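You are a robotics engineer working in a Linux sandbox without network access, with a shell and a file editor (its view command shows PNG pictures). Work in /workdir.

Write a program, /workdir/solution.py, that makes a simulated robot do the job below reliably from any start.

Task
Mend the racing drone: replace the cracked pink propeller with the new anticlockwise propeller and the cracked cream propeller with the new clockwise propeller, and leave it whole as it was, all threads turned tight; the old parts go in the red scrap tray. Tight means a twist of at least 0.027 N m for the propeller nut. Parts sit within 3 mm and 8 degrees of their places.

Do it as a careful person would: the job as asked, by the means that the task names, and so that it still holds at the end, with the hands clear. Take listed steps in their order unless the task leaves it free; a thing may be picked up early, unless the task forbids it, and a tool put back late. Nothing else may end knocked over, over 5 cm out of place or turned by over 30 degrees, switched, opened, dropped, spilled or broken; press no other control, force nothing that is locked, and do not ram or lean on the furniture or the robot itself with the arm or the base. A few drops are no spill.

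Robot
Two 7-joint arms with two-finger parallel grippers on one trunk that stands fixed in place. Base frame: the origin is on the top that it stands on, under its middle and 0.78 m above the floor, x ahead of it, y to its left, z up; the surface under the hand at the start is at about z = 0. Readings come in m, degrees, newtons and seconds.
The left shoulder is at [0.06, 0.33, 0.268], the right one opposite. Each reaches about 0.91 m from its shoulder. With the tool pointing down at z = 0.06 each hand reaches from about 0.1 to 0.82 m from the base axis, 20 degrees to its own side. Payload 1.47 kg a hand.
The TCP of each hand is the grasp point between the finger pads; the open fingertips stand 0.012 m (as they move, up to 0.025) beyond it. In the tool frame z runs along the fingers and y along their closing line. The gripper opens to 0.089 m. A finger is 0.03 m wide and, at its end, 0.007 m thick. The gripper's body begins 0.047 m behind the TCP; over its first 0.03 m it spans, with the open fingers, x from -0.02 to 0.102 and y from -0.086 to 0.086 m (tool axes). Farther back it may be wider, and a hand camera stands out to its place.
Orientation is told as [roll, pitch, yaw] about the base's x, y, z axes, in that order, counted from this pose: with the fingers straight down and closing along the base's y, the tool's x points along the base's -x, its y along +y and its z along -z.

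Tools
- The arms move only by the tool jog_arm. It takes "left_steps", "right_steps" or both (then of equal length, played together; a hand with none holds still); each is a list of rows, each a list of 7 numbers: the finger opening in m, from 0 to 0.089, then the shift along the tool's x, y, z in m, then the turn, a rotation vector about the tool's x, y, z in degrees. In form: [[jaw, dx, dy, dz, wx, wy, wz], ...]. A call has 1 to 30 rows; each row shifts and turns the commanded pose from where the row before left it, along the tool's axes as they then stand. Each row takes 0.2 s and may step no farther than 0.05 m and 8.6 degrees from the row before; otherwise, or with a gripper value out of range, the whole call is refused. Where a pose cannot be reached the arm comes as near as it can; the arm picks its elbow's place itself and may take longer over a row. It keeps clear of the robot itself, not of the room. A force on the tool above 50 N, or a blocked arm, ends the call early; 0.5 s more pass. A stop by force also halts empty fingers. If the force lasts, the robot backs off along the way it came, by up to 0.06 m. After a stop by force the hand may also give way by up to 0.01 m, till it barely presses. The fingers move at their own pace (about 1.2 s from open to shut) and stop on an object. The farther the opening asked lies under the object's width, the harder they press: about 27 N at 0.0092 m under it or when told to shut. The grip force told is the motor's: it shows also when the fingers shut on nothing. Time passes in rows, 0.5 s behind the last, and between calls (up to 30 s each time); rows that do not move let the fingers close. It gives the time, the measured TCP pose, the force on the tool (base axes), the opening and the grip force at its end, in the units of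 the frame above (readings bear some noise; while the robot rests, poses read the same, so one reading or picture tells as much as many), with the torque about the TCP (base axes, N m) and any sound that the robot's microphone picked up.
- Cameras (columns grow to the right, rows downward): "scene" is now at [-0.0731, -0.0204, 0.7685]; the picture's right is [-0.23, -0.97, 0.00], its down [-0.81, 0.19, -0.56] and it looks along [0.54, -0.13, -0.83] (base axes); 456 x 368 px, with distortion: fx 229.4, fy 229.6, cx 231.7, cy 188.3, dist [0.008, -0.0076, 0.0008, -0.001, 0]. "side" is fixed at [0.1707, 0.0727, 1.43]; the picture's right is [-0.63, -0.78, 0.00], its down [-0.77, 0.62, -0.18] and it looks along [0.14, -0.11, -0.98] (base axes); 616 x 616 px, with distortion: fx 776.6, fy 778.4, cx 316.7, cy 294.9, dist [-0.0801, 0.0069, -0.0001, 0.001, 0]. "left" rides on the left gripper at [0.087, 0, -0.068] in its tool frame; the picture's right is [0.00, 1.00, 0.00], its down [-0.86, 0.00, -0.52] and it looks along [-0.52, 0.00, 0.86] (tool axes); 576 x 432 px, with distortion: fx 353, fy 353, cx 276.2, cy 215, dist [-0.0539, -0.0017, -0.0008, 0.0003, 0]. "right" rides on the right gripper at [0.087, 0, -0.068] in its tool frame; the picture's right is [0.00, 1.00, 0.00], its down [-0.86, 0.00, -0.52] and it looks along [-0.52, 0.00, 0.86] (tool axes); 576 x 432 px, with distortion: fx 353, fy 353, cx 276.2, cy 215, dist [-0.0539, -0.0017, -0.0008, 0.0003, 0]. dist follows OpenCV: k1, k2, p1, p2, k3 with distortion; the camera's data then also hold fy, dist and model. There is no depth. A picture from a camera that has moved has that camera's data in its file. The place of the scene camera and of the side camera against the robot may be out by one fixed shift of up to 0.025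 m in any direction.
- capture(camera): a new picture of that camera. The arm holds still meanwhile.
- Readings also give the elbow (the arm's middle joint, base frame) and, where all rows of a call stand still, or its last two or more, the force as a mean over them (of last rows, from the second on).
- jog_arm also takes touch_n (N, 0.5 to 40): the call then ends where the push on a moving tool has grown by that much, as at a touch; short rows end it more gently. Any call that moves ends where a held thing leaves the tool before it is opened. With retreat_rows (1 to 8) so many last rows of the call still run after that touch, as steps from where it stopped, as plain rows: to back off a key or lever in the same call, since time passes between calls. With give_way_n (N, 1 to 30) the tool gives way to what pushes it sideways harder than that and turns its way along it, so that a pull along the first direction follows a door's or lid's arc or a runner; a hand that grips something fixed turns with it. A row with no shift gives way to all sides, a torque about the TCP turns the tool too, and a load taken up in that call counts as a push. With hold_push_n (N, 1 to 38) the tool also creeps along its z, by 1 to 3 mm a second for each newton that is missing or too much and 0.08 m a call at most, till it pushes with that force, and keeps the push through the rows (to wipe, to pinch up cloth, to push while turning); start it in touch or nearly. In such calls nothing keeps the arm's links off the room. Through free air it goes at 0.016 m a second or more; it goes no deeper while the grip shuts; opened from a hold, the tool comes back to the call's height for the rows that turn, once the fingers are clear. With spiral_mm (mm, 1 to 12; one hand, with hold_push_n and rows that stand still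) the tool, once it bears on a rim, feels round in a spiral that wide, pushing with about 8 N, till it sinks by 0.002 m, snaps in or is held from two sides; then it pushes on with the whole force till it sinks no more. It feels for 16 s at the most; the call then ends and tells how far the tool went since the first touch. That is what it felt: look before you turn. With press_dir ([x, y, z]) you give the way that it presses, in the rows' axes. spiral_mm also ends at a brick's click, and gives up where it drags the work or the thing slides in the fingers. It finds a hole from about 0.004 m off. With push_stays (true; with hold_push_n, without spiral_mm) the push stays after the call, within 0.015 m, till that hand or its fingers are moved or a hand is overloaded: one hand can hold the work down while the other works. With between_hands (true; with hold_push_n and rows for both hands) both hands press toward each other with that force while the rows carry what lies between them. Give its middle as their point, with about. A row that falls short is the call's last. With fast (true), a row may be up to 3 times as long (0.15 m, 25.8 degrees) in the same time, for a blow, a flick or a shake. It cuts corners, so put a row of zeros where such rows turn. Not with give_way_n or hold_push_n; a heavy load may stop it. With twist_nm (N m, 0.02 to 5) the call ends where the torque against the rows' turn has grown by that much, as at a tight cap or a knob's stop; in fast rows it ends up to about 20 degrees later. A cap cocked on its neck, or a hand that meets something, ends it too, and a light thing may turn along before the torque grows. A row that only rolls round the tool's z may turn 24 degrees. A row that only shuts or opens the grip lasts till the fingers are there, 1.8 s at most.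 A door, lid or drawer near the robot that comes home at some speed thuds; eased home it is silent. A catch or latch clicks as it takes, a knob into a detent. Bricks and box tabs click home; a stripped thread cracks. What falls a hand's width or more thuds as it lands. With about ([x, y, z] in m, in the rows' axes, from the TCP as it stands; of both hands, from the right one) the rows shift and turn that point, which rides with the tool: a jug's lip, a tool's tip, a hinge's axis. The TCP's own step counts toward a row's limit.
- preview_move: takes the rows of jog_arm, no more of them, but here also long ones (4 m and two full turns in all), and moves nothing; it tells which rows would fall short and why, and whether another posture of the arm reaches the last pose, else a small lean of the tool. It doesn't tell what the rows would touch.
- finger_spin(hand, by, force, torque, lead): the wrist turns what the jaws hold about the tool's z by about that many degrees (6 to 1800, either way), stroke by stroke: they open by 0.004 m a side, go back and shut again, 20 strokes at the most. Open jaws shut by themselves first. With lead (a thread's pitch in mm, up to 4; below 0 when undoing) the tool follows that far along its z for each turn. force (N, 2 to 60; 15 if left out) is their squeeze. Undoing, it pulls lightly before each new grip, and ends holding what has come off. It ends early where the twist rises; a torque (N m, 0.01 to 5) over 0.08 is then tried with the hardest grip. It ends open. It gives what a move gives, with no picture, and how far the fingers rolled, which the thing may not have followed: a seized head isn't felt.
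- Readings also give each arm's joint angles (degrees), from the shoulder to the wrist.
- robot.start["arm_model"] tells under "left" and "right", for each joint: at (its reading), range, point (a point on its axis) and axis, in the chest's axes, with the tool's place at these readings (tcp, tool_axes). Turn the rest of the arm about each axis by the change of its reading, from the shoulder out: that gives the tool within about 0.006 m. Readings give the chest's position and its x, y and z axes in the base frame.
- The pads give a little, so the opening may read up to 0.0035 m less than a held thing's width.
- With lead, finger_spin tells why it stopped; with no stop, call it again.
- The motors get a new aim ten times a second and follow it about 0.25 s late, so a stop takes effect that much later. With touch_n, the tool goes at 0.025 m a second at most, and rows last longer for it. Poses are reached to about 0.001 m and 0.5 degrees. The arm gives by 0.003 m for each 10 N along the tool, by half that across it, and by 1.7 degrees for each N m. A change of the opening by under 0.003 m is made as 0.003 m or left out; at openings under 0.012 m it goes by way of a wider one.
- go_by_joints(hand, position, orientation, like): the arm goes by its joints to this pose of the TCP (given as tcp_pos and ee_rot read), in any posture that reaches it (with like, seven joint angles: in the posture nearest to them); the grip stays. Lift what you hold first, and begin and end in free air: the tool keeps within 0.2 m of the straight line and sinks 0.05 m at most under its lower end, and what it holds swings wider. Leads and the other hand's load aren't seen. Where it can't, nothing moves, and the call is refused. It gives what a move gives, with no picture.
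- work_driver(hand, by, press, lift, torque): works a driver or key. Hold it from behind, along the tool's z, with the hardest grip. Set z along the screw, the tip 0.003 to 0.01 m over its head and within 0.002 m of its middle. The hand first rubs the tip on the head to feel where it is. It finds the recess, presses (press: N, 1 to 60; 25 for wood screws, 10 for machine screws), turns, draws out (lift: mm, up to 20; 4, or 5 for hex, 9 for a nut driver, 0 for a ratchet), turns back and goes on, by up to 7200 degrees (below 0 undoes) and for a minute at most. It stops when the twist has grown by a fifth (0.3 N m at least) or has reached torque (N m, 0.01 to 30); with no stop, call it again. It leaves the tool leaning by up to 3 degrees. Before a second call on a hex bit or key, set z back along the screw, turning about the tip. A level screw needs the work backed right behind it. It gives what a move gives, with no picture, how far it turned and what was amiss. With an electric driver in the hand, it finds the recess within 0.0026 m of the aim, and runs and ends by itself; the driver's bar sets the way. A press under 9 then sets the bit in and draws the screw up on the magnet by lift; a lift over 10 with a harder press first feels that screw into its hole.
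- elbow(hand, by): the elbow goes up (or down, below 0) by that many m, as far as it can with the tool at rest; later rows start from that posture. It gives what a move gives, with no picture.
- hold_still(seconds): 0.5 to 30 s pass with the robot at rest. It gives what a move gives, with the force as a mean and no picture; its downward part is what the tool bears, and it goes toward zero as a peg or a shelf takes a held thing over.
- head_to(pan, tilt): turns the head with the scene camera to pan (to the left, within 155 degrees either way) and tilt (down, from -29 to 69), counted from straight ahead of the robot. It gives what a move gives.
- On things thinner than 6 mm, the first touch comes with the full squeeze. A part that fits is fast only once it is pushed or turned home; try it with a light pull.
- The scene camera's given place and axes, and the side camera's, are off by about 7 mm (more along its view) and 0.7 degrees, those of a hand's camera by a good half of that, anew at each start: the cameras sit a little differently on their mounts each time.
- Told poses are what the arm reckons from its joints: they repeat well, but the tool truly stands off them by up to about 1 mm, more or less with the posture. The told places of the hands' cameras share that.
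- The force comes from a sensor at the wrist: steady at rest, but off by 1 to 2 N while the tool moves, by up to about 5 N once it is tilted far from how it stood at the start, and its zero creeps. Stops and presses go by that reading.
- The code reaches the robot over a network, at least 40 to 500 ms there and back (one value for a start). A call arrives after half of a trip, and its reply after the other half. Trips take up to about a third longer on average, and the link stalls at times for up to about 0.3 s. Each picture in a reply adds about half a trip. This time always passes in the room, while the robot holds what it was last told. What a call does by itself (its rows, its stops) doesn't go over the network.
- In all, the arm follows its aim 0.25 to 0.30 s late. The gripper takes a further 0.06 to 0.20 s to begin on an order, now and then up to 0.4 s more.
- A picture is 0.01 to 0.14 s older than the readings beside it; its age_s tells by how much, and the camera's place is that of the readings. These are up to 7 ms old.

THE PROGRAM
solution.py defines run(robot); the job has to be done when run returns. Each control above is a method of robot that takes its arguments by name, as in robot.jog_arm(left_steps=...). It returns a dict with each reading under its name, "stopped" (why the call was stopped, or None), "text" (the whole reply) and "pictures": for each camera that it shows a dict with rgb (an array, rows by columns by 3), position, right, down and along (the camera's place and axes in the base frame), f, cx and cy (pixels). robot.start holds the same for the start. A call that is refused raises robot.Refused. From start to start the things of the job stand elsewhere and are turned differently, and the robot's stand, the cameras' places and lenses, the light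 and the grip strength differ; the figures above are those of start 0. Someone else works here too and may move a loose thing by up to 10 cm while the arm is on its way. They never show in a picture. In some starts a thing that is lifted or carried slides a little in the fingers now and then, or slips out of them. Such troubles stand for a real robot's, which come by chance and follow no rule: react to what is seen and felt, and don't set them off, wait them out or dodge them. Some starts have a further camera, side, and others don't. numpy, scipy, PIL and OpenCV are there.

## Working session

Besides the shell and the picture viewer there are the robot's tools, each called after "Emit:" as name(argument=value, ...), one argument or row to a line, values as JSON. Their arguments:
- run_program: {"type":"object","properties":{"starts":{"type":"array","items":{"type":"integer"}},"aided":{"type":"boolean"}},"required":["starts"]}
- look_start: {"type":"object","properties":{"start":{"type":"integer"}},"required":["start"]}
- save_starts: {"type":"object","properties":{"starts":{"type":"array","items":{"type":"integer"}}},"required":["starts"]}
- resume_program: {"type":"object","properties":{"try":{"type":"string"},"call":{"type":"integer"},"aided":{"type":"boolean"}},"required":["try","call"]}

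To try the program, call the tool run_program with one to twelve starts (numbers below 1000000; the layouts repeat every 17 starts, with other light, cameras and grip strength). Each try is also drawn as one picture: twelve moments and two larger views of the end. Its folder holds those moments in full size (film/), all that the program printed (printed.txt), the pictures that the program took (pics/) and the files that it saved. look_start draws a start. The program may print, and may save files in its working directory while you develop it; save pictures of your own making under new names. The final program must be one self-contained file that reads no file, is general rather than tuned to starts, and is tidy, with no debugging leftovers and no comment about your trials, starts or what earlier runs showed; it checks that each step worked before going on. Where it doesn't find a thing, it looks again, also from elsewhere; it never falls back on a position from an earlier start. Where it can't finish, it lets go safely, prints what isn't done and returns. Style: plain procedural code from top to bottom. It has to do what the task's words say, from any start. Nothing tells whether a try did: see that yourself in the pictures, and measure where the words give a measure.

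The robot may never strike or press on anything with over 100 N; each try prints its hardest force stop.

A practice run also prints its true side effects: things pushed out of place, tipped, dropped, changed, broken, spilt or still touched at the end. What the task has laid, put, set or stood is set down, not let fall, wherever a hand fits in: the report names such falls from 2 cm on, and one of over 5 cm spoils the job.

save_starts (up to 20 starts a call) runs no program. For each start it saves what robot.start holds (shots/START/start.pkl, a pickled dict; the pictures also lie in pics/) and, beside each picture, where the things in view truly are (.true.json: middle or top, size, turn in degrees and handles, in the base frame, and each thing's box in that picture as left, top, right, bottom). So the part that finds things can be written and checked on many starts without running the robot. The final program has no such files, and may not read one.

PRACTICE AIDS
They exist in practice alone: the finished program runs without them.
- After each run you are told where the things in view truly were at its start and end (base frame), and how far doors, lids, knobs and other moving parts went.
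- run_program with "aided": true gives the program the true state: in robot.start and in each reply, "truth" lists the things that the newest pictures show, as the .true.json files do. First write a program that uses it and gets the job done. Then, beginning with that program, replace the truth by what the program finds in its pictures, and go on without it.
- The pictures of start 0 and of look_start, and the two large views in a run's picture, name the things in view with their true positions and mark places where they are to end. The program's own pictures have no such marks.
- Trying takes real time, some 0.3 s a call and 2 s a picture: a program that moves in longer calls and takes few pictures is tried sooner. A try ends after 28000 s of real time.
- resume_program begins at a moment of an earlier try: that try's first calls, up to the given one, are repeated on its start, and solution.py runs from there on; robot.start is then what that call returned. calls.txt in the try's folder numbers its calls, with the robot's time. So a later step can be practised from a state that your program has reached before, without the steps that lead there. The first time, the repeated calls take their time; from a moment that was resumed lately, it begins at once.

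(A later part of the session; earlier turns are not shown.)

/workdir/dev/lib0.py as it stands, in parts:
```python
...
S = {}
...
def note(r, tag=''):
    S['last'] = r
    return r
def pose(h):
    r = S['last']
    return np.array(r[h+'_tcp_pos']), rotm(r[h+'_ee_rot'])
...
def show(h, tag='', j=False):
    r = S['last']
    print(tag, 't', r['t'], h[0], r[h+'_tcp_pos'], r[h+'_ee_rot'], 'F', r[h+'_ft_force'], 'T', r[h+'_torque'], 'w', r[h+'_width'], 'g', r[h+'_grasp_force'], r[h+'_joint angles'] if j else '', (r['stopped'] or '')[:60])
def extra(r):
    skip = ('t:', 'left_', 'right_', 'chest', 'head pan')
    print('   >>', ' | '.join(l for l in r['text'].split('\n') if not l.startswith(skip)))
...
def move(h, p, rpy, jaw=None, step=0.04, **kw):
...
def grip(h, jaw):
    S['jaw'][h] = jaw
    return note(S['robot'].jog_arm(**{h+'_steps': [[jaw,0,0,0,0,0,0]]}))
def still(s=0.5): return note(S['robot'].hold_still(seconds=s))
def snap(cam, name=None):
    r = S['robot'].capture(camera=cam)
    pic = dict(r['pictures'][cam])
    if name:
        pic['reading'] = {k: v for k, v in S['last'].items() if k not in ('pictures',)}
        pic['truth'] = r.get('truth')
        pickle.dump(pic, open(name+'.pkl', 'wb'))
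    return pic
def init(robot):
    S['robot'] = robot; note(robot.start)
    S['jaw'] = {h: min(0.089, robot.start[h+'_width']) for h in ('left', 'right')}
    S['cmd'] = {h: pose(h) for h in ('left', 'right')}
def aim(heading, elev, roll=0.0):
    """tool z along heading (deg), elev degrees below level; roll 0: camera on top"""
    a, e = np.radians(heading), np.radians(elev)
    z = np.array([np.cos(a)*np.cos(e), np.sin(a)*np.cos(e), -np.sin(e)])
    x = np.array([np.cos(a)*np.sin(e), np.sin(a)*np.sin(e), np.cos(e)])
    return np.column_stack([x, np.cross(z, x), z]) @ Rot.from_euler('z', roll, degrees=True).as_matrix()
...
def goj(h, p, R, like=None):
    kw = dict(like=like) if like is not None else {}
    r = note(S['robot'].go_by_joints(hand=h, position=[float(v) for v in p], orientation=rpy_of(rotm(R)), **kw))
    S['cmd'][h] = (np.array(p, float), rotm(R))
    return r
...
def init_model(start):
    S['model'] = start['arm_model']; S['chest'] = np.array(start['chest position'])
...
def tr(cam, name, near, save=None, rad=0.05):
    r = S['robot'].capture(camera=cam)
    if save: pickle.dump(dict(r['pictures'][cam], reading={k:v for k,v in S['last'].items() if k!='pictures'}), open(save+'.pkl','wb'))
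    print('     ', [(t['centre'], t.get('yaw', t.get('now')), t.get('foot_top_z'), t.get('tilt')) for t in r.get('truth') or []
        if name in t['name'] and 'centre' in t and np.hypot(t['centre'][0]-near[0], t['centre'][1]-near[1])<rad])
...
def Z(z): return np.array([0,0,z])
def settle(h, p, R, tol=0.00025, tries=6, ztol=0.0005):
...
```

```bash
cd /workdir; cat runs/016_start0/printed.txt | cut -c1-250; echo; cat runs/017_start0/printed.txt | cut -c1-250 | head -8;  echo; cat runs/015_start0/printed.txt | cut -c1-250 | head -12; tail -30 runs/015_start0/calls.txt | cut -c1-200
```

```text
(0, 0) 0 [-0.2 -0.1 75.7] [-0.5 -0.1 70.6] [-0.1, 0.5, -1.6]       [([0.338, -0.239, 0.046], 160.0, [0.042, 0.049], 0)]
(0.5, 0) 5 [ 0.6  0.  75.7] [ 0.2  0.5 75.3] [-0.2, 0.9, -2.5]       [([0.338, -0.238, 0.05], 160.0, [0.046, 0.054], 1)]
(1, 0) 3 [ 0.9 -0.1 75.2] [ 0.7  0.3 71.1] [0.3, 0.0, -1.6]       [([0.339, -0.238, 0.046], 160.0, [0.042, 0.049], 0)]
(1.5, 0) 5 [ 1.1  0.  75.1] [ 1.5 -0.7 71.1] [0.3, 1.1, -2.2]       [([0.34, -0.239, 0.046], 160.0, [0.042, 0.049], 0)]
(-0.5, 0) 0 [-0.4  0.2 75.3] [-0.7  0.3 73. ] [0.5, 1.1, -3.2]       [([0.337, -0.238, 0.048], 160.0, [0.044, 0.051], 0)]
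(-1, 0) 5 [-1.2 -0.4 75.6] [-1.4 -0.3 73.8] [-0.3, -0.5, -2.4]       [([0.337, -0.239, 0.048], 160.0, [0.044, 0.052], 1)]
(-1.5, 0) 5 [-1.4  0.  75.9] [-1.9 -0.3 71.8] [-0.2, -0.1, -0.6]       [([0.336, -0.239, 0.046], 160.0, [0.042, 0.049], 0)]
(0, 0.5) 1 [-0.1  0.7 75.3] [-0.8  0.3 72.4] [0.1, 0.5, -2.4]       [([0.337, -0.238, 0.046], 160.0, [0.043, 0.05], 0)]
(0, 1) 1 [ 0.1  1.2 75.8] [-0.4  1.3 73.3] [-0.3, -0.4, -2.4]       [([0.338, -0.237, 0.047], 160.0, [0.044, 0.051], 0)]
(0, 1.5) 5 [-0.4  1.8 76.3] [-0.1  1.8 74.3] [0.5, 0.1, -0.3]       [([0.338, -0.238, 0.046], 150.0, [0.042, 0.049], 0)]
(0, -0.5) 5 [-0.4 -1.3 75.9] [-0.3 -1.  74.1] [0.3, 0.3, -0.1]       [([0.338, -0.238, 0.046], 150.0, [0.042, 0.049], 0)]
(0, -1) 4 [ 0.1 -0.8 75.1] [ 0.  -1.1 74.2] [0.3, 0.7, -0.1]       [([0.338, -0.238, 0.046], 149.0, [0.042, 0.049], 0)]
(0, -1.5) 5 [ 0.5 -1.4 75.5] [-0.4 -1.1 74.1] [-0.3, 0.2, 0.0]       [([0.338, -0.238, 0.046], 148.0, [0.042, 0.049], 0)]

 t 283.3 r [0.3385, -0.2373, 0.0751] [0.1, 0.5, -139.9] F [-0.3, 0.3, -0.5] T [-0.04, -0.05, 0.0] w 0.0081 g 20.9  
 t 284.6 r [0.3387, -0.2373, 0.0747] [0.1, 0.5, -139.9] F [-0.3, 0.3, 0.0] T [-0.05, -0.04, 0.0] w 0.0081 g 21.3  stopped in row 3 (right hand): the force on the tool changed
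      [([0.339, -0.237, 0.05], 160.0, [0.047, 0.054], 1)]
0 [0.339, -0.2377, 0.0748] 99.7 [0.3, -0.3, 1.8] 0.01 0.0081        [([0.339, -0.237, 0.05], 40.0, [0.047, 0.054], 1)]
1 [0.3384, -0.2379, 0.0728] 99.6 [0.0, 0.4, -0.5] 0.0 0.0047  
2 [0.3384, -0.2383, 0.0724] 99.7 [-0.2, 0.3, -0.4] 0.0 0.0036  
3 [0.3383, -0.2379, 0.0722] 99.6 [0.2, 0.6, -0.6] -0.01 0.0031  
4 [0.3386, -0.2384, 0.0719] 99.9 [-0.1, 0.5, -0.4] 0.0 0.0047        []

grip t 261.1 r [0.4104, -0.3345, 0.0305] [0.0, -0.2, 159.9] F [-0.4, 0.1, -0.1] T [-0.01, -0.08, 0.0] w 0.0081 g 21.1  
      [([0.41, -0.334, 0.007], 100.0, [0.003, 0.01], 1)]
 t 272.4 l [0.2736, -0.2225, 0.0385] [0.1, 54.8, 130.1] F [0.4, -0.2, 0.2] T [0.04, 0.07, -0.05] w 0.0 g 22.0  
 t 275.8 r [0.3388, -0.2399, 0.0849] [-0.4, 0.3, -140.3] F [0.0, 0.4, -0.5] T [-0.05, 0.0, 0.0] w 0.0081 g 21.7  
      [([0.339, -0.24, 0.061], 160.0, [0.058, 0.065], 1)]
on t 279.2 r [0.3393, -0.2397, 0.074] [0.0, -0.1, -140.3] F [-0.3, 0.3, 0.1] T [-0.07, -0.02, 0.0] w 0.0081 g 21.9  stopped in row 13 (right hand): the force on the tool change
      [([0.339, -0.24, 0.05], 160.0, [0.047, 0.054], 1)]
0 [0.3394, -0.2398, 0.074] -167.0 [-0.2, 0.5, -0.2] 0.0 0.0081 stopped in row 3 (right hand): the torque grew by the amount asked; th       [([0.339, -0.24, 0.05], 133.0, [0.047, 0.054], 1)]
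163 246.1 s capture
164 247.1 s jog_arm
165 247.2 s capture
166 248.1 s jog_arm
167 248.2 s capture
168 249.2 s jog_arm
169 249.3 s capture
170 250.2 s jog_arm
171 250.3 s capture
172 251.3 s jog_arm
173 251.4 s capture
174 252.4 s jog_arm
175 252.6 s capture
176 253.7 s jog_arm
177 256.0 s jog_arm
178 257.1 s jog_arm
179 259.2 s jog_arm
180 261.1 s jog_arm
181 261.2 s capture
182 263.1 s jog_arm
183 268.3 s go_by_joints
184 269.8 s jog_arm
185 272.4 s jog_arm
186 274.7 s jog_arm
187 275.8 s hold_still
188 275.9 s capture
189 279.2 s jog_arm
190 279.3 s capture
191 280.5 s jog_arm
192 280.6 s capture
```

```bash
cd /workdir; cat > dev/e18.py <<'E'
def run(robot):
    init(robot); init_model(robot.start)
    h='right'; S['jaw'][h]=0.004; S['jaw']['left']=0
    M = np.array([0.3383,-0.2383,0])
    P = M+[0.001,0.001,0]
    move(h, P+Z(0.0755), [0,0,220]); n=settle(h, P+Z(0.0755), [0,0,220]); show(h)
    r=move(h, P+Z(0.066), [0,0,220], step=0.001, touch_n=1.5); show(h); tr(h,'nut',M)
    r = note(robot.jog_arm(right_steps=[[0.004,0,0,0,0,0,0]]*3, hold_push_n=4, spiral_mm=3)); show(h); extra(r); tr(h,'nut',M)
    z0 = pose(h)[0][2]
    r = robot.capture(camera=h); print([t for t in r['truth'] if 'nut' in t['name'] and abs(t['centre'][0]-M[0])<0.02])
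    still(); show(h)
E
cat dev/lib0.py dev/e18.py > solution.py
```

```text
(no output)
```

Emit:
resume_program(
  try="015_start0",
  call=188,
  aided=true,
)

```text
start 0: the program ran to its end; ended at 292 s after 7 calls; force stops 0; side effects: nut fr is still touched; picture: runs/019_start0/film.png
truly, at the start (base frame, m): clockwise propeller middle [0.461, -0.05, 0.035], turned -90.0 degrees; anticlockwise propeller middle [0.52, 0.27, 0.024], turned -70.0 degrees; anticlockwise propeller middle [0.332, -0.046, 0.035], turned -90.0 degrees; clockwise propeller middle [0.561, 0.146, 0.024], turned -70.0 degrees; propeller nut middle [0.472, -0.056, 0.041], turned -90.0 degrees; propeller nut middle [0.473, -0.234, 0.041], turned -90.0 degrees; propeller nut middle [0.336, -0.058, 0.041], turned -90.0 degrees; propeller nut middle [0.339, -0.237, 0.041], turned -90.0 degrees; cracked pink propeller middle [0.483, -0.238, 0.035], turned -90.0 degrees; cracked cream propeller middle [0.346, -0.228, 0.035], turned -90.0 degrees; red scrap tray top [0.295, -0.505, 0.004], turned -90.0 degrees; soldering iron middle [0.663, -0.542, 0.113], turned -91.0 degrees; red scrap tray middle [0.295, -0.505, 0.013], turned -90.0 degrees; soldering iron cord middle [0.485, -0.627, 0.037]; coiled cable middle [0.688, -0.394, 0.467], turned -4.0 degrees; drinking glass middle [0.605, -0.438, 0.052], turned -90.0 degrees
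truly, at the end (base frame, m): clockwise propeller middle [0.456, -0.054, 0.035], turned -90.0 degrees; anticlockwise propeller middle [0.52, 0.27, 0.024], turned -71.0 degrees; anticlockwise propeller middle [0.327, -0.049, 0.035], turned -90.0 degrees; clockwise propeller middle [0.333, -0.229, 0.035], turned -54.0 degrees; propeller nut middle [0.333, -0.241, 0.046], turned 160.0 degrees; cracked pink propeller middle [0.477, -0.243, 0.035], turned -90.0 degrees; cracked cream propeller middle [0.295, -0.498, 0.008], turned -56.0 degrees; red scrap tray top [0.295, -0.508, 0.004], turned -90.0 degrees; front left motor middle [0.333, -0.241, 0.022], turned to 35.7 degrees (shut 0.0, open 360.0); racing drone middle [0.397, -0.15, 0.047], turned -90.0 degrees; rear left motor middle [0.467, -0.238, 0.022], turned to 0.0 degrees (shut 0.0, open 360.0); battery connector middle [0.409, -0.114, 0.055], turned to 67.1 degrees (shut 0.0, open 82.0); silicone repair mat middle [0.433, -0.166, 0.004], turned -90.0 degrees; front right motor middle [0.33, -0.062, 0.022], turned to 0.0 degrees (shut 0.0, open 360.0); rear right motor middle [0.466, -0.06, 0.022], turned to 0.0 degrees (shut 0.0, open 360.0); red scrap tray middle [0.295, -0.508, 0.013], turned -90.0 degrees
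truly, parts that move: front left motor turns from 0 (shut) to 360 (open) degrees: 33.1 at the start, 33.1 to 35.7 on the way, 35.7 at the end; rear left motor turns from 0 (shut) to 360 (open) degrees: 0 at the start, 0 to 0 on the way, 0 at the end; battery connector turns from 0 (shut) to 82 (open) degrees: 67.1 at the start, 67.1 to 67.1 on the way, 67.1 at the end; front right motor turns from 0 (shut) to 360 (open) degrees: -0 at the start, -0 to -0 on the way, 0 at the end; rear right motor turns from 0 (shut) to 360 (open) degrees: 0 at the start, 0 to 0 on the way, 0 at the end; third screw box lid turns from 0 (shut) to 150 (open) degrees: -0 at the start, -0 to -0 on the way, -0 at the end
 t 276.9 r [0.3393, -0.2375, 0.0755] [0.0, -0.2, -139.9] F [-0.2, 0.3, -0.3] T [-0.05, -0.03, 0.0] w 0.0081 g 21.1  
 t 278.1 r [0.3395, -0.2373, 0.0746] [0.0, -0.2, -139.9] F [-0.3, 0.2, 0.1] T [-0.03, -0.03, 0.0] w 0.0081 g 20.9  stopped in row 3 (right hand): the force on the tool changed
      [([0.339, -0.238, 0.05], 160.0, [0.046, 0.054], 1)]
 t 290.5 r [0.3334, -0.2402, 0.0686] [0.1, -0.6, -140.0] F [1.3, 0.0, -0.9] T [-0.12, -0.05, 0.0] w 0.0081 g 21.9  stopped in row 3 (right hand): it sank and bears again, or i
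   >> right joints allow a turn about the tool's z of: [240.0, -200.0] | the right tool went since the first touch: [-0.0065, -0.0029, -0.006] | stopped in row 3 (right hand): it sank and bears again, or is held from two sides; the commanded pose is now the measured one
      [([0.333, -0.241, 0.046], 160.0, [0.042, 0.049], 0)]
[{'name': 'propeller nut', 'centre': [0.333, -0.241, 0.046], 'size': [0.009, 0.008, 0.007], 'yaw': 160.0, 'tilt': 0, 'foot_top_z': [0.042, 0.049]}]
 t 291.9 r [0.3332, -0.2401, 0.0686] [0.2, -0.6, -140.0] F [1.2, 0.6, -0.8] T [-0.14, -0.05, 0.0] w 0.0081 g 21.3
```

```bash
cd /workdir; tail -3 runs/019_start0/calls.txt; cat > dev/e19.py <<'E'
def run(robot):
    init(robot); init_model(robot.start)
    h='right'; S['jaw'][h]=0.004; S['jaw']['left']=0
    M = np.array([0.3332,-0.2405,0])
    z0 = pose(h)[0][2]
    for k in range(17):
        p, R = pose(h)
        want = M+Z(max(0.065, z0-0.0003-k*0.0008/3))
        d = R.T @ (want-p)*0.6
        rows = [[0.004,0,0,0.0008/15,0,0,24]]*5
        if k: rows = [[0.016,0,0,0,0,0,0],[0.016,*d,0,0,0]] + [[0.016,0,0,0,0,0,-24]]*5 + [[0.016,0,0,0,0,0,0]] + [[0.004,0,0,0,0,0,0]] + rows
        r = note(robot.jog_arm(right_steps=rows)); print(k, r['right_tcp_pos'], r['right_ee_rot'][2], r['right_ft_force'], r['right_torque'][2], r['right_width'], (r['stopped'] or '')[:70], r.get('heard',''), end='')
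        if k%2==0: tr(h,'nut',M)
        else: print()
        if r['stopped']: break
E
cat dev/lib0.py dev/e19.py > solution.py
```

```text
193 290.6 s capture
194 290.8 s capture
195 291.9 s hold_still
```

Emit:
resume_program(
  try="019_start0",
  call=195,
  aided=true,
)

```text
start 0: the program ran to its end; ended at 370 s after 26 calls; force stops 0; side effects: nut fr is still touched; picture: runs/020_start0/film.png
truly, at the start (base frame, m): clockwise propeller middle [0.461, -0.05, 0.035], turned -90.0 degrees; anticlockwise propeller middle [0.52, 0.27, 0.024], turned -70.0 degrees; anticlockwise propeller middle [0.332, -0.046, 0.035], turned -90.0 degrees; clockwise propeller middle [0.561, 0.146, 0.024], turned -70.0 degrees; propeller nut middle [0.472, -0.056, 0.041], turned -90.0 degrees; propeller nut middle [0.473, -0.234, 0.041], turned -90.0 degrees; propeller nut middle [0.336, -0.058, 0.041], turned -90.0 degrees; propeller nut middle [0.339, -0.237, 0.041], turned -90.0 degrees; cracked pink propeller middle [0.483, -0.238, 0.035], turned -90.0 degrees; cracked cream propeller middle [0.346, -0.228, 0.035], turned -90.0 degrees; red scrap tray top [0.295, -0.505, 0.004], turned -90.0 degrees; soldering iron middle [0.663, -0.542, 0.113], turned -91.0 degrees; red scrap tray middle [0.295, -0.505, 0.013], turned -90.0 degrees; soldering iron cord middle [0.485, -0.627, 0.037]; coiled cable middle [0.688, -0.394, 0.467], turned -4.0 degrees; drinking glass middle [0.605, -0.438, 0.052], turned -90.0 degrees
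truly, at the end (base frame, m): clockwise propeller middle [0.454, -0.053, 0.035], turned -90.0 degrees; anticlockwise propeller middle [0.52, 0.27, 0.024], turned -71.0 degrees; anticlockwise propeller middle [0.325, -0.05, 0.035], turned -90.0 degrees; clockwise propeller middle [0.344, -0.237, 0.035], turned -118.0 degrees; propeller nut middle [0.333, -0.241, 0.042], turned -20.0 degrees; cracked pink propeller middle [0.477, -0.242, 0.035], turned -90.0 degrees; cracked cream propeller middle [0.295, -0.498, 0.008], turned -56.0 degrees; red scrap tray top [0.295, -0.508, 0.004], turned -90.0 degrees; front left motor middle [0.333, -0.241, 0.022], turned to -29.5 degrees (shut 0.0, open 360.0); racing drone middle [0.397, -0.15, 0.047], turned -90.0 degrees; rear left motor middle [0.467, -0.237, 0.022], turned to 0.0 degrees (shut 0.0, open 360.0); battery connector middle [0.409, -0.113, 0.055], turned to 67.1 degrees (shut 0.0, open 82.0); silicone repair mat middle [0.433, -0.166, 0.004], turned -90.0 degrees; front right motor middle [0.329, -0.062, 0.022], turned to -0.0 degrees (shut 0.0, open 360.0); rear right motor middle [0.465, -0.059, 0.022], turned to 0.0 degrees (shut 0.0, open 360.0); red scrap tray middle [0.295, -0.508, 0.013], turned -90.0 degrees
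truly, parts that move: front left motor turns from 0 (shut) to 360 (open) degrees: 33.1 at the start, -31 to 35.7 on the way, -29.5 at the end; rear left motor turns from 0 (shut) to 360 (open) degrees: 0 at the start, 0 to 0 on the way, 0 at the end; battery connector turns from 0 (shut) to 82 (open) degrees: 67.1 at the start, 67.1 to 67.1 on the way, 67.1 at the end; front right motor turns from 0 (shut) to 360 (open) degrees: -0 at the start, -0 to -0 on the way, -0 at the end; rear right motor turns from 0 (shut) to 360 (open) degrees: 0 at the start, 0 to 0 on the way, 0 at the end; third screw box lid turns from 0 (shut) to 150 (open) degrees: -0 at the start, -0 to -0 on the way, -0 at the end
0 [0.3322, -0.2405, 0.0687] 100.0 [-0.5, 0.4, -0.2] 0.0 0.0081        [([0.332, -0.24, 0.046], 40.0, [0.042, 0.049], 0)]
1 [0.3328, -0.2403, 0.0671] 99.9 [-1.8, -0.5, 1.0] -0.01 0.0081  
2 [0.3338, -0.2402, 0.0675] 99.9 [0.3, 0.1, -0.3] 0.0 0.0081        [([0.334, -0.24, 0.045], 160.0, [0.042, 0.049], 0)]
3 [0.3335, -0.2406, 0.0668] 99.9 [0.4, -0.9, -0.4] 0.0 0.0081  
4 [0.3327, -0.2407, 0.0665] 99.8 [-0.2, 0.3, -0.5] 0.0 0.0081        [([0.332, -0.24, 0.045], -80.0, [0.041, 0.048], 0)]
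5 [0.3334, -0.2409, 0.0661] 99.9 [-0.1, -0.6, -0.4] 0.0 0.0081  
6 [0.3334, -0.2401, 0.0663] 99.8 [-0.3, -1.0, -0.6] -0.01 0.0081        [([0.333, -0.24, 0.044], 40.0, [0.041, 0.048], 0)]
7 [0.333, -0.2402, 0.0662] 100.1 [-0.2, -0.1, 0.5] -0.01 0.0081  
8 [0.3333, -0.2402, 0.0658] 99.9 [0.5, -0.1, 0.1] 0.0 0.0081        [([0.333, -0.24, 0.044], 160.0, [0.04, 0.047], 0)]
9 [0.3332, -0.2406, 0.0653] 99.9 [1.0, -1.0, -0.5] 0.0 0.0081  
10 [0.3332, -0.2406, 0.0652] 99.8 [-0.5, -2.4, 1.1] 0.0 0.0081        [([0.333, -0.241, 0.043], -80.0, [0.039, 0.047], 0)]
11 [0.3328, -0.2404, 0.0643] 99.9 [0.4, -0.3, -0.3] 0.0 0.0081  
12 [0.3331, -0.2409, 0.0646] 99.7 [0.0, -0.5, -0.4] -0.01 0.0081        [([0.333, -0.241, 0.043], 40.0, [0.039, 0.046], 0)]
13 [0.3332, -0.2408, 0.0642] 99.9 [-0.8, -0.9, -0.5] 0.0 0.0081  
14 [0.3333, -0.24, 0.064] 99.9 [0.1, -0.4, -0.5] 0.0 0.0091        [([0.333, -0.24, 0.042], -166.0, [0.039, 0.046], 0)]
15 [0.3334, -0.2404, 0.0641] 99.7 [0.0, 0.0, 0.1] 0.0 0.0081  
16 [0.3331, -0.2405, 0.0639] 100.1 [0.8, 0.4, -0.1] 0.0 0.0081        [([0.333, -0.241, 0.042], -20.0, [0.038, 0.045], 0)]
```

```bash
cd /workdir; tail -3 runs/020_start0/calls.txt; cat > dev/e20.py <<'E'
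def run(robot):
    init(robot); init_model(robot.start)
    h='right'; S['jaw'][h]=0.004; S['jaw']['left']=0
    M = np.array([0.3332,-0.2405,0])
    for k in range(4):
        p, R = pose(h)
        want = M+Z(0.0645)
        d = R.T @ (want-p)*0.6
        rows = [[0.016,0,0,0,0,0,0],[0.016,*d,0,0,0]] + [[0.016,0,0,0,0,0,-24]]*5 + [[0.016,0,0,0,0,0,0]] + [[0.004,0,0,0,0,0,0]]
        r = note(robot.jog_arm(right_steps=rows)); 
        for j in range(12):
            r = note(robot.jog_arm(right_steps=[[0.004,0,0,0,0,0,10]]))
            t = robot.capture(camera=h)['truth']
            nut = [x for x in t if 'nut' in x['name'] and abs(x['centre'][0]-M[0])<0.02 and abs(x['centre'][1]-M[1])<0.02]
            mot = [x for x in t if 'motor' in x['name'] and abs(x['centre'][0]-M[0])<0.02 and abs(x['centre'][1]-M[1])<0.02]
            print(k, j, r['right_ee_rot'][2], r['right_ft_force'], r['right_torque'], r['right_width'], r['left_ft_force'], (r['stopped'] or '')[:70], r.get('heard',''), [x['yaw'] for x in nut], [x.get('now') for x in mot])
            if abs(r['right_torque'][2])>0.06 or r.get('heard'): return
E
cat dev/lib0.py dev/e20.py > solution.py
```

```text
219 364.8 s jog_arm
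220 370.0 s jog_arm
221 370.1 s capture
```

Emit:
resume_program(
  try="020_start0",
  call=221,
  aided=true,
)

```text
start 0: the program ran to its end; ended at 379 s after 11 calls; force stops 0; side effects: nut fr is still touched; picture: runs/021_start0/film.png
truly, at the start (base frame, m): clockwise propeller middle [0.461, -0.05, 0.035], turned -90.0 degrees; anticlockwise propeller middle [0.52, 0.27, 0.024], turned -70.0 degrees; anticlockwise propeller middle [0.332, -0.046, 0.035], turned -90.0 degrees; clockwise propeller middle [0.561, 0.146, 0.024], turned -70.0 degrees; propeller nut middle [0.472, -0.056, 0.041], turned -90.0 degrees; propeller nut middle [0.473, -0.234, 0.041], turned -90.0 degrees; propeller nut middle [0.336, -0.058, 0.041], turned -90.0 degrees; propeller nut middle [0.339, -0.237, 0.041], turned -90.0 degrees; cracked pink propeller middle [0.483, -0.238, 0.035], turned -90.0 degrees; cracked cream propeller middle [0.346, -0.228, 0.035], turned -90.0 degrees; red scrap tray top [0.295, -0.505, 0.004], turned -90.0 degrees; soldering iron middle [0.663, -0.542, 0.113], turned -91.0 degrees; red scrap tray middle [0.295, -0.505, 0.013], turned -90.0 degrees; soldering iron cord middle [0.485, -0.627, 0.037]; coiled cable middle [0.688, -0.394, 0.467], turned -4.0 degrees; drinking glass middle [0.605, -0.438, 0.052], turned -90.0 degrees
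truly, at the end (base frame, m): clockwise propeller middle [0.454, -0.053, 0.035], turned -90.0 degrees; anticlockwise propeller middle [0.52, 0.27, 0.024], turned -71.0 degrees; anticlockwise propeller middle [0.325, -0.05, 0.035], turned -90.0 degrees; clockwise propeller middle [0.342, -0.235, 0.035], turned -109.0 degrees; propeller nut middle [0.465, -0.06, 0.041], turned -90.0 degrees; propeller nut middle [0.333, -0.241, 0.042], turned -10.0 degrees; cracked pink propeller middle [0.477, -0.242, 0.035], turned -90.0 degrees; cracked cream propeller middle [0.295, -0.498, 0.008], turned -56.0 degrees; red scrap tray top [0.295, -0.508, 0.004], turned -90.0 degrees; front left motor middle [0.333, -0.241, 0.022], turned to -20.3 degrees (shut 0.0, open 360.0); racing drone middle [0.396, -0.15, 0.047], turned -90.0 degrees; rear left motor middle [0.467, -0.238, 0.022], turned to 0.0 degrees (shut 0.0, open 360.0); battery connector middle [0.408, -0.113, 0.055], turned to 67.1 degrees (shut 0.0, open 82.0); silicone repair mat middle [0.433, -0.166, 0.004], turned -90.0 degrees; front right motor middle [0.329, -0.062, 0.022], turned to -0.0 degrees (shut 0.0, open 360.0); rear right motor middle [0.465, -0.06, 0.022], turned to 0.0 degrees (shut 0.0, open 360.0)
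truly, parts that move: front left motor turns from 0 (shut) to 360 (open) degrees: 35.7 at the start, -31 to 35.7 on the way, -20.3 at the end; rear left motor turns from 0 (shut) to 360 (open) degrees: 0 at the start, 0 to 0 on the way, 0 at the end; battery connector turns from 0 (shut) to 82 (open) degrees: 67.1 at the start, 67.1 to 67.1 on the way, 67.1 at the end; front right motor turns from 0 (shut) to 360 (open) degrees: 0 at the start, 0 to 0 on the way, -0 at the end; rear right motor turns from 0 (shut) to 360 (open) degrees: 0 at the start, 0 to 0 on the way, 0 at the end
0 0 -149.8 [0.1, 0.4, -0.5] [-0.05, 0.01, 0.0] 0.0081 [0.5, 0.0, 0.1]   [30.0] [19.6]
0 1 -159.9 [0.5, 0.1, 0.6] [0.0, 0.04, 0.0] 0.0081 [0.5, -0.2, 0.2]   [20.0] [9.4]
0 2 -169.9 [0.3, -0.2, -0.2] [-0.01, 0.02, 0.0] 0.0081 [0.8, -0.3, 0.3]   [10.0] [-0.4]
0 3 179.9 [0.0, 0.1, 0.5] [-0.06, 0.02, -0.01] 0.0081 [0.6, -0.2, 0.2]   [0.0] [-10.6]
0 4 170.1 [0.8, -1.7, -0.5] [0.09, 0.05, 0.08] 0.0081 [0.1, 1.6, -0.3]   [-10.0] [-20.3]
```

```bash
cd /workdir; cat runs/021_start0/printed.txt
```

```text
0 0 -149.8 [0.1, 0.4, -0.5] [-0.05, 0.01, 0.0] 0.0081 [0.5, 0.0, 0.1]   [30.0] [19.6]
0 1 -159.9 [0.5, 0.1, 0.6] [0.0, 0.04, 0.0] 0.0081 [0.5, -0.2, 0.2]   [20.0] [9.4]
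0 2 -169.9 [0.3, -0.2, -0.2] [-0.01, 0.02, 0.0] 0.0081 [0.8, -0.3, 0.3]   [10.0] [-0.4]
0 3 179.9 [0.0, 0.1, 0.5] [-0.06, 0.02, -0.01] 0.0081 [0.6, -0.2, 0.2]   [0.0] [-10.6]
0 4 170.1 [0.8, -1.7, -0.5] [0.09, 0.05, 0.08] 0.0081 [0.1, 1.6, -0.3]   [-10.0] [-20.3]
```

```bash
cd /workdir; cat > dev/e21.py <<'E'
def run(robot):
    init(robot); init_model(robot.start)
    h='right'; S['jaw'][h]=0.004; S['jaw']['left']=0
    M = np.array([0.3332,-0.2405,0])
    for k in range(3):
        p, R = pose(h)
        want = M+Z(0.0665)
        d = R.T @ (want-p)*0.9
        rows = [[0.016,0,0,0,0,0,0],[0.016,*d,0,0,0]] + [[0.016,0,0,0,0,0,-24]]*5 + [[0.016,0,0,0,0,0,0]] + [[0.004,0,0,0,0,0,0]]
        r = note(robot.jog_arm(right_steps=rows)); 
        for j in range(24):
            r = note(robot.jog_arm(right_steps=[[0.004,0,0,0,0,0,5]]))
            t = robot.capture(camera=h)['truth']
            nut = [x for x in t if 'nut' in x['name'] and abs(x['centre'][0]-M[0])<0.02 and abs(x['centre'][1]-M[1])<0.02]
            mot = [x for x in t if 'motor' in x['name'] and abs(x['centre'][0]-M[0])<0.02 and abs(x['centre'][1]-M[1])<0.02]
            print(k, j, r['right_tcp_pos'][2], r['right_ee_rot'][2], r['right_ft_force'], r['right_torque'][2], r['right_width'], r['right_grasp_force'], r['left_ft_force'], (r['stopped'] or '')[:70], [l for l in r['text'].split('\n') if 'heard' in l], [x['yaw'] for x in nut], [x.get('now') for x in mot])
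            if r['right_width']>0.0088: return
E
cat dev/lib0.py dev/e21.py > solution.py
```

```text
(no output)
```

Emit:
resume_program(
  try="020_start0",
  call=215,
  aided=true,
)

```text
start 0: the program ran to its end; ended at 438 s after 147 calls; force stops 0; side effects: prop fr is still touched; nut fr is still touched; picture: runs/022_start0/film.png
truly, at the start (base frame, m): clockwise propeller middle [0.461, -0.05, 0.035], turned -90.0 degrees; anticlockwise propeller middle [0.52, 0.27, 0.024], turned -70.0 degrees; anticlockwise propeller middle [0.332, -0.046, 0.035], turned -90.0 degrees; clockwise propeller middle [0.561, 0.146, 0.024], turned -70.0 degrees; propeller nut middle [0.472, -0.056, 0.041], turned -90.0 degrees; propeller nut middle [0.473, -0.234, 0.041], turned -90.0 degrees; propeller nut middle [0.336, -0.058, 0.041], turned -90.0 degrees; propeller nut middle [0.339, -0.237, 0.041], turned -90.0 degrees; cracked pink propeller middle [0.483, -0.238, 0.035], turned -90.0 degrees; cracked cream propeller middle [0.346, -0.228, 0.035], turned -90.0 degrees; red scrap tray top [0.295, -0.505, 0.004], turned -90.0 degrees; soldering iron middle [0.663, -0.542, 0.113], turned -91.0 degrees; red scrap tray middle [0.295, -0.505, 0.013], turned -90.0 degrees; soldering iron cord middle [0.485, -0.627, 0.037]; coiled cable middle [0.688, -0.394, 0.467], turned -4.0 degrees; drinking glass middle [0.605, -0.438, 0.052], turned -90.0 degrees
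truly, at the end (base frame, m): clockwise propeller middle [0.455, -0.053, 0.035], turned -90.0 degrees; anticlockwise propeller middle [0.52, 0.27, 0.024], turned -71.0 degrees; anticlockwise propeller middle [0.326, -0.049, 0.035], turned -90.0 degrees; clockwise propeller middle [0.343, -0.236, 0.035], turned -116.0 degrees; propeller nut middle [0.465, -0.059, 0.041], turned -90.0 degrees; propeller nut middle [0.332, -0.241, 0.042], turned 40.0 degrees; cracked pink propeller middle [0.476, -0.242, 0.035], turned -90.0 degrees; cracked cream propeller middle [0.295, -0.498, 0.008], turned -56.0 degrees; red scrap tray top [0.295, -0.508, 0.004], turned -90.0 degrees; front left motor middle [0.332, -0.241, 0.022], turned to -27.2 degrees (shut 0.0, open 360.0); racing drone middle [0.396, -0.15, 0.047], turned -90.0 degrees; rear left motor middle [0.466, -0.237, 0.022], turned to 0.0 degrees (shut 0.0, open 360.0); battery connector middle [0.408, -0.113, 0.055], turned to 67.1 degrees (shut 0.0, open 82.0); silicone repair mat middle [0.433, -0.166, 0.004], turned -90.0 degrees; front right motor middle [0.329, -0.062, 0.022], turned to -0.0 degrees (shut 0.0, open 360.0); rear right motor middle [0.465, -0.059, 0.022], turned to 0.0 degrees (shut 0.0, open 360.0)
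truly, parts that move: front left motor turns from 0 (shut) to 360 (open) degrees: 35.7 at the start, -31 to 35.7 on the way, -27.2 at the end; rear left motor turns from 0 (shut) to 360 (open) degrees: 0 at the start, 0 to 0 on the way, 0 at the end; battery connector turns from 0 (shut) to 82 (open) degrees: 67.1 at the start, 67.1 to 67.1 on the way, 67.1 at the end; front right motor turns from 0 (shut) to 360 (open) degrees: 0 at the start, 0 to 0 on the way, -0 at the end; rear right motor turns from 0 (shut) to 360 (open) degrees: 0 at the start, 0 to 0 on the way, 0 at the end
  [] [-180.0] [-28.8]
1 20 0.0667 114.9 [0.0, 0.3, -0.7] 0.0 0.0081 20.5 [0.6, 0.0, 0.1]  [] [175.0] [-28.8]
1 21 0.0667 110.1 [-0.1, 0.7, -0.7] 0.01 0.0081 20.4 [0.4, -0.1, 0.3]  [] [171.0] [-28.8]
1 22 0.0666 104.9 [0.3, 0.4, -0.6] 0.0 0.0081 20.7 [0.5, -0.2, 0.2]  [] [165.0] [-28.8]
1 23 0.0666 100.1 [0.0, 0.3, -0.4] 0.0 0.0081 20.4 [0.4, 0.0, 0.2]  [] [160.0] [-28.9]
2 0 0.0666 -144.9 [0.1, 0.1, -0.5] 0.0 0.0081 20.3 [0.5, -0.2, 0.3]  [] [155.0] [-28.3]
2 1 0.0665 -149.9 [0.7, 0.5, -0.4] 0.0 0.0081 21.1 [0.3, -0.3, 0.3]  [] [150.0] [-27.7]
2 2 0.0665 -155.1 [-0.1, 0.4, -0.1] 0.0 0.0081 20.6 [0.5, -0.2, 0.0]  [] [145.0] [-27.6]
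2 3 0.0665 -159.7 [0.3, 0.1, -0.6] 0.0 0.0081 20.5 [0.4, -0.2, 0.5]  [] [141.0] [-27.5]
2 4 0.0665 -164.8 [-0.1, 0.5, -0.4] 0.0 0.0081 20.6 [0.5, -0.2, 0.3]  [] [135.0] [-27.5]
2 5 0.0665 -169.8 [0.2, 0.5, -0.6] 0.0 0.0081 20.6 [0.6, -0.3, 0.4]  [] [131.0] [-27.5]
2 6 0.0665 -174.8 [-0.4, 0.8, -0.6] -0.01 0.0081 21.0 [0.4, -0.1, 0.3]  [] [125.0] [-27.5]
2 7 0.0665 179.9 [-0.2, -0.1, -0.8] -0.01 0.0081 20.5 [0.4, -0.2, 0.5]  [] [120.0] [-27.5]
2 8 0.0665 175.2 [-0.1, 0.0, -0.9] 0.01 0.0081 20.6 [0.6, 0.2, 0.4]  [] [115.0] [-27.7]
2 9 0.0665 170.3 [0.2, -1.8, -0.6] 0.11 0.0081 20.6 [0.1, 2.4, 0.2]  [] [110.0] [-28.8]
2 10 0.0668 165.0 [0.4, 0.2, -0.5] 0.0 0.0081 21.0 [-0.7, 0.4, 0.8]  [] [105.0] [-27.1]
2 11 0.0668 160.0 [0.1, 0.3, -0.4] 0.0 0.0081 20.2 [0.0, 0.0, 0.2]  [] [100.0] [-28.1]
2 12 0.0668 154.9 [0.1, 0.1, -0.6] 0.0 0.0081 21.2 [0.3, 0.2, 0.3]  [] [95.0] [-27.9]
2 13 0.0668 149.9 [-0.2, 0.8, -0.5] -0.01 0.0081 21.0 [0.3, 0.0, 0.1]  [] [90.0] [-27.7]
2 14 0.0668 144.9 [0.4, -0.5, -0.3] 0.03 0.0081 21.0 [-0.3, 0.8, -0.3]  [] [85.0] [-28.6]
2 15 0.0667 140.0 [0.2, -3.0, -0.6] 0.06 0.0081 20.8 [-0.4, 1.7, -0.6]  [] [80.0] [-28.6]
2 16 0.0667 135.0 [-0.2, -1.8, -0.3] 0.0 0.0081 21.3 [0.5, -0.2, 0.3]  [] [75.0] [-26.4]
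2 17 0.0666 129.9 [-0.2, -0.1, -0.4] 0.0 0.0081 20.8 [0.6, 0.1, 0.2]  [] [70.0] [-27.1]
2 18 0.0666 125.1 [-0.2, 0.2, -0.4] -0.01 0.0081 20.3 [0.5, 0.0, 0.0]  [] [65.0] [-27.1]
2 19 0.0666 119.9 [-0.1, 0.2, -0.6] -0.01 0.0081 20.4 [0.5, -0.1, 0.2]  [] [60.0] [-27.1]
2 20 0.0666 115.0 [0.0, 0.5, -0.9] 0.0 0.0081 20.8 [0.6, 0.1, 0.1]  [] [55.0] [-27.1]
2 21 0.0666 109.8 [0.1, 0.7, -0.9] -0.01 0.0081 21.2 [0.5, 0.1, 0.2]  [] [50.0] [-27.2]
2 22 0.0666 105.1 [-0.3, 0.3, -0.1] -0.01 0.0081 20.8 [0.5, -0.1, 0.0]  [] [45.0] [-27.2]
2 23 0.0666 99.9 [-0.1, 0.5, -0.6] 0.0 0.0081 20.6 [0.6, -0.1, -0.1]  [] [40.0] [-27.2]
```

```bash
cd /workdir; cat runs/022_start0/printed.txt
```

```text
0 0 0.0662 -144.9 [0.4, 0.5, -0.1] 0.0 0.0081 20.5 [0.1, -0.1, -0.2]  [] [35.0] [-28.4]
0 1 0.0662 -150.1 [0.3, 0.3, -0.5] 0.0 0.0081 20.2 [0.4, -0.1, -0.3]  [] [30.0] [-28.3]
0 2 0.0662 -155.1 [0.1, -0.1, -0.4] 0.0 0.0081 20.5 [0.1, -0.2, -0.2]  [] [25.0] [-28.3]
0 3 0.0662 -159.9 [0.6, 0.3, -0.2] 0.0 0.0081 20.9 [0.3, -0.2, -0.1]  [] [20.0] [-28.2]
0 4 0.0662 -165.0 [0.0, 0.3, -0.4] 0.01 0.0081 20.8 [0.3, -0.3, 0.2]  [] [15.0] [-28.0]
0 5 0.0661 -169.9 [-0.1, 0.5, 0.2] -0.01 0.0081 20.2 [0.3, -0.3, 0.2]  [] [10.0] [-27.9]
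0 6 0.0661 -175.1 [-0.1, 0.2, -0.1] 0.0 0.0081 20.1 [0.5, -0.1, 0.4]  [] [5.0] [-27.6]
0 7 0.0661 -179.9 [0.2, -0.1, -0.1] 0.0 0.0081 20.6 [0.5, -0.1, 0.5]  [] [1.0] [-27.6]
0 8 0.0661 175.0 [-0.1, 0.4, -0.3] 0.0 0.0081 20.8 [0.5, -0.2, 0.5]  [] [-5.0] [-27.6]
0 9 0.0661 170.1 [0.8, -2.5, 0.2] 0.13 0.0081 20.1 [-0.2, 2.7, -0.3]  [] [-10.0] [-29.9]
0 10 0.066 164.9 [-0.9, -0.7, 0.1] 0.0 0.0081 20.9 [-0.3, 0.5, -0.1]  [] [-15.0] [-26.7]
0 11 0.066 160.2 [-0.4, 0.1, -0.5] 0.0 0.0081 21.0 [0.4, 0.3, 0.2]  [] [-19.0] [-26.9]
0 12 0.066 155.1 [0.2, 0.1, -0.1] 0.0 0.0081 20.2 [0.1, 0.1, -0.3]  [] [-25.0] [-27.6]
0 13 0.066 150.1 [0.4, 0.3, -0.5] -0.01 0.0081 20.7 [0.0, -0.1, -0.3]  [] [-30.0] [-27.5]
0 14 0.066 145.1 [0.3, -0.4, -0.3] 0.02 0.0081 20.1 [0.1, 0.6, -0.2]  [] [-35.0] [-27.7]
0 15 0.066 140.1 [0.4, -1.3, 0.0] 0.08 0.0081 20.2 [-0.6, 2.1, -0.6]  [] [-40.0] [-28.5]
0 16 0.066 135.1 [-0.3, -0.7, -0.1] 0.0 0.0081 20.5 [0.3, -0.2, 0.1]  [] [-45.0] [-26.6]
0 17 0.066 130.1 [0.0, 0.4, -0.5] -0.01 0.0081 21.0 [0.1, -0.2, 0.1]  [] [-50.0] [-27.7]
0 18 0.0659 125.0 [0.3, 0.1, -0.1] -0.01 0.0081 20.2 [0.5, -0.3, 0.0]  [] [-55.0] [-27.7]
0 19 0.0659 120.2 [0.0, 0.1, -0.4] -0.01 0.0081 20.4 [0.5, -0.2, 0.1]  [] [-60.0] [-27.7]
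0 20 0.0659 115.1 [-1.8, 0.1, -0.3] 0.0 0.0081 20.2 [0.5, -0.2, -0.3]  [] [-65.0] [-28.0]
0 21 0.0662 110.1 [-0.8, -0.9, -0.3] -0.01 0.0081 20.6 [0.5, -0.2, 0.1]  [] [-70.0] [-27.6]
0 22 0.0662 104.9 [0.1, 0.5, -0.6] -0.01 0.0081 20.6 [0.4, -0.1, -0.1]  [] [-75.0] [-27.6]
0 23 0.0659 100.1 [-0.1, -0.6, -0.1] 0.0 0.0081 20.5 [0.5, -0.3, -0.3]  [] [-80.0] [-27.9]
1 0 0.067 -144.9 [0.2, 0.6, -0.6] 0.0 0.0081 20.2 [0.6, -0.2, -0.1]  [] [-85.0] [-28.0]
1 1 0.067 -150.0 [0.2, 0.7, -0.5] 0.0 0.0081 20.8 [0.7, 0.2, 0.1]  [] [-90.0] [-28.0]
1 2 0.0669 -155.1 [-0.2, 0.3, -0.7] 0.0 0.0081 20.8 [0.7, -0.2, 0.1]  [] [-95.0] [-28.0]
1 3 0.0669 -159.7 [0.0, 0.6, -0.4] 0.0 0.0081 20.5 [0.5, -0.2, 0.2]  [] [-99.0] [-28.0]
1 4 0.0669 -164.8 [-0.2, 1.0, -0.6] 0.0 0.0081 20.2 [0.5, 0.0, -0.1]  [] [-104.0] [-27.9]
1 5 0.0669 -170.1 [0.0, 0.6, -0.5] 0.0 0.0081 20.6 [0.7, -0.3, 0.0]  [] [-110.0] [-27.9]
1 6 0.0669 -174.9 [0.0, 0.6, -0.4] 0.01 0.0081 20.5 [0.6, 0.0, 0.2]  [] [-114.0] [-28.0]
1 7 0.0669 179.8 [-0.3, 0.5, -0.5] 0.0 0.0081 20.6 [0.3, 0.1, 0.1]  [] [-120.0] [-28.0]
1 8 0.0669 175.2 [0.1, 0.6, -0.3] 0.0 0.0081 20.1 [0.6, -0.2, 0.0]  [] [-125.0] [-28.0]
1 9 0.0668 169.9 [0.6, -1.1, -0.6] 0.11 0.0081 20.4 [0.4, 2.3, -0.5]  [] [-130.0] [-30.3]
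1 10 0.0668 164.9 [0.2, -0.2, -0.1] -0.01 0.0081 20.4 [0.3, 0.0, 0.0]  [] [-135.0] [-27.3]
1 11 0.0668 160.0 [0.1, 0.7, -0.3] 0.01 0.0081 20.2 [-0.4, 0.8, 0.2]  [] [-140.0] [-28.3]
1 12 0.0668 155.2 [0.3, 0.4, -0.3] 0.0 0.0081 20.5 [0.3, 0.4, 0.0]  [] [-144.0] [-28.1]
1 13 0.0668 150.0 [-0.1, 0.6, -0.4] 0.0 0.0081 20.5 [0.5, 0.2, 0.2]  [] [-150.0] [-28.1]
1 14 0.0668 145.1 [0.2, 0.0, -0.5] 0.01 0.0081 20.7 [-0.1, 0.7, 0.0]  [] [-155.0] [-28.6]
1 15 0.0668 140.2 [0.7, -1.4, -0.4] 0.06 0.0081 21.2 [-0.1, 1.6, 0.1]  [] [-160.0] [-29.1]
1 16 0.0667 135.0 [-0.8, 0.3, -0.4] -0.01 0.0081 20.1 [0.6, -0.1, 0.4]  [] [-165.0] [-27.9]
1 17 0.0667 130.1 [0.2, 0.1, -0.8] 0.0 0.0081 20.4 [0.5, -0.1, 0.3]  [] [-170.0] [-28.7]
1 18 0.0667 125.0 [0.1, 0.0, -0.5] 0.0 0.0081 21.2 [0.6, -0.2, 0.4]  [] [-175.0] [-28.8]
1 19 0.0667 120.0 [-0.1, 0.4, -0.7] 0.0 0.0081 19.5 [0.5, 0.1, 0.3]  [] [-180.0] [-28.8]
1 20 0.0667 114.9 [0.0, 0.3, -0.7] 0.0 0.0081 20.5 [0.6, 0.0, 0.1]  [] [175.0] [-28.8]
1 21 0.0667 110.1 [-0.1, 0.7, -0.7] 0.01 0.0081 20.4 [0.4, -0.1, 0.3]  [] [171.0] [-28.8]
1 22 0.0666 104.9 [0.3, 0.4, -0.6] 0.0 0.0081 20.7 [0.5, -0.2, 0.2]  [] [165.0] [-28.8]
1 23 0.0666 100.1 [0.0, 0.3, -0.4] 0.0 0.0081 20.4 [0.4, 0.0, 0.2]  [] [160.0] [-28.9]
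2 0 0.0666 -144.9 [0.1, 0.1, -0.5] 0.0 0.0081 20.3 [0.5, -0.2, 0.3]  [] [155.0] [-28.3]
2 1 0.0665 -149.9 [0.7, 0.5, -0.4] 0.0 0.0081 21.1 [0.3, -0.3, 0.3]  [] [150.0] [-27.7]
2 2 0.0665 -155.1 [-0.1, 0.4, -0.1] 0.0 0.0081 20.6 [0.5, -0.2, 0.0]  [] [145.0] [-27.6]
2 3 0.0665 -159.7 [0.3, 0.1, -0.6] 0.0 0.0081 20.5 [0.4, -0.2, 0.5]  [] [141.0] [-27.5]
2 4 0.0665 -164.8 [-0.1, 0.5, -0.4] 0.0 0.0081 20.6 [0.5, -0.2, 0.3]  [] [135.0] [-27.5]
2 5 0.0665 -169.8 [0.2, 0.5, -0.6] 0.0 0.0081 20.6 [0.6, -0.3, 0.4]  [] [131.0] [-27.5]
2 6 0.0665 -174.8 [-0.4, 0.8, -0.6] -0.01 0.0081 21.0 [0.4, -0.1, 0.3]  [] [125.0] [-27.5]
2 7 0.0665 179.9 [-0.2, -0.1, -0.8] -0.01 0.0081 20.5 [0.4, -0.2, 0.5]  [] [120.0] [-27.5]
2 8 0.0665 175.2 [-0.1, 0.0, -0.9] 0.01 0.0081 20.6 [0.6, 0.2, 0.4]  [] [115.0] [-27.7]
2 9 0.0665 170.3 [0.2, -1.8, -0.6] 0.11 0.0081 20.6 [0.1, 2.4, 0.2]  [] [110.0] [-28.8]
2 10 0.0668 165.0 [0.4, 0.2, -0.5] 0.0 0.0081 21.0 [-0.7, 0.4, 0.8]  [] [105.0] [-27.1]
2 11 0.0668 160.0 [0.1, 0.3, -0.4] 0.0 0.0081 20.2 [0.0, 0.0, 0.2]  [] [100.0] [-28.1]
2 12 0.0668 154.9 [0.1, 0.1, -0.6] 0.0 0.0081 21.2 [0.3, 0.2, 0.3]  [] [95.0] [-27.9]
2 13 0.0668 149.9 [-0.2, 0.8, -0.5] -0.01 0.0081 21.0 [0.3, 0.0, 0.1]  [] [90.0] [-27.7]
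2 14 0.0668 144.9 [0.4, -0.5, -0.3] 0.03 0.0081 21.0 [-0.3, 0.8, -0.3]  [] [85.0] [-28.6]
2 15 0.0667 140.0 [0.2, -3.0, -0.6] 0.06 0.0081 20.8 [-0.4, 1.7, -0.6]  [] [80.0] [-28.6]
2 16 0.0667 135.0 [-0.2, -1.8, -0.3] 0.0 0.0081 21.3 [0.5, -0.2, 0.3]  [] [75.0] [-26.4]
2 17 0.0666 129.9 [-0.2, -0.1, -0.4] 0.0 0.0081 20.8 [0.6, 0.1, 0.2]  [] [70.0] [-27.1]
2 18 0.0666 125.1 [-0.2, 0.2, -0.4] -0.01 0.0081 20.3 [0.5, 0.0, 0.0]  [] [65.0] [-27.1]
2 19 0.0666 119.9 [-0.1, 0.2, -0.6] -0.01 0.0081 20.4 [0.5, -0.1, 0.2]  [] [60.0] [-27.1]
2 20 0.0666 115.0 [0.0, 0.5, -0.9] 0.0 0.0081 20.8 [0.6, 0.1, 0.1]  [] [55.0] [-27.1]
2 21 0.0666 109.8 [0.1, 0.7, -0.9] -0.01 0.0081 21.2 [0.5, 0.1, 0.2]  [] [50.0] [-27.2]
2 22 0.0666 105.1 [-0.3, 0.3, -0.1] -0.01 0.0081 20.8 [0.5, -0.1, 0.0]  [] [45.0] [-27.2]
2 23 0.0666 99.9 [-0.1, 0.5, -0.6] 0.0 0.0081 20.6 [0.6, -0.1, -0.1]  [] [40.0] [-27.2]
```

```bash
cd /workdir; cat > dev/e22.py <<'E'
def run(robot):
    init(robot); init_model(robot.start)
    h='left'
    P = np.array([0.42,-0.1,0.3])
    grip(h,0.0)
    for i,roll in enumerate((0,-90,-180)):
        R = aim(-60,0,roll)
        try:
            r = goj(h,P,R); show(h,'',True)
        except Exception as e:
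            print(e); continue
        snap('side','s%d'%i); snap('scene','c%d'%i)
        if i==0:
            grip(h,0.016); snap('side','s5'); grip(h,0.089); snap('side','s6'); grip(h,0)
E
cat dev/lib0.py dev/e22.py > solution.py
```

```text
(no output)
```

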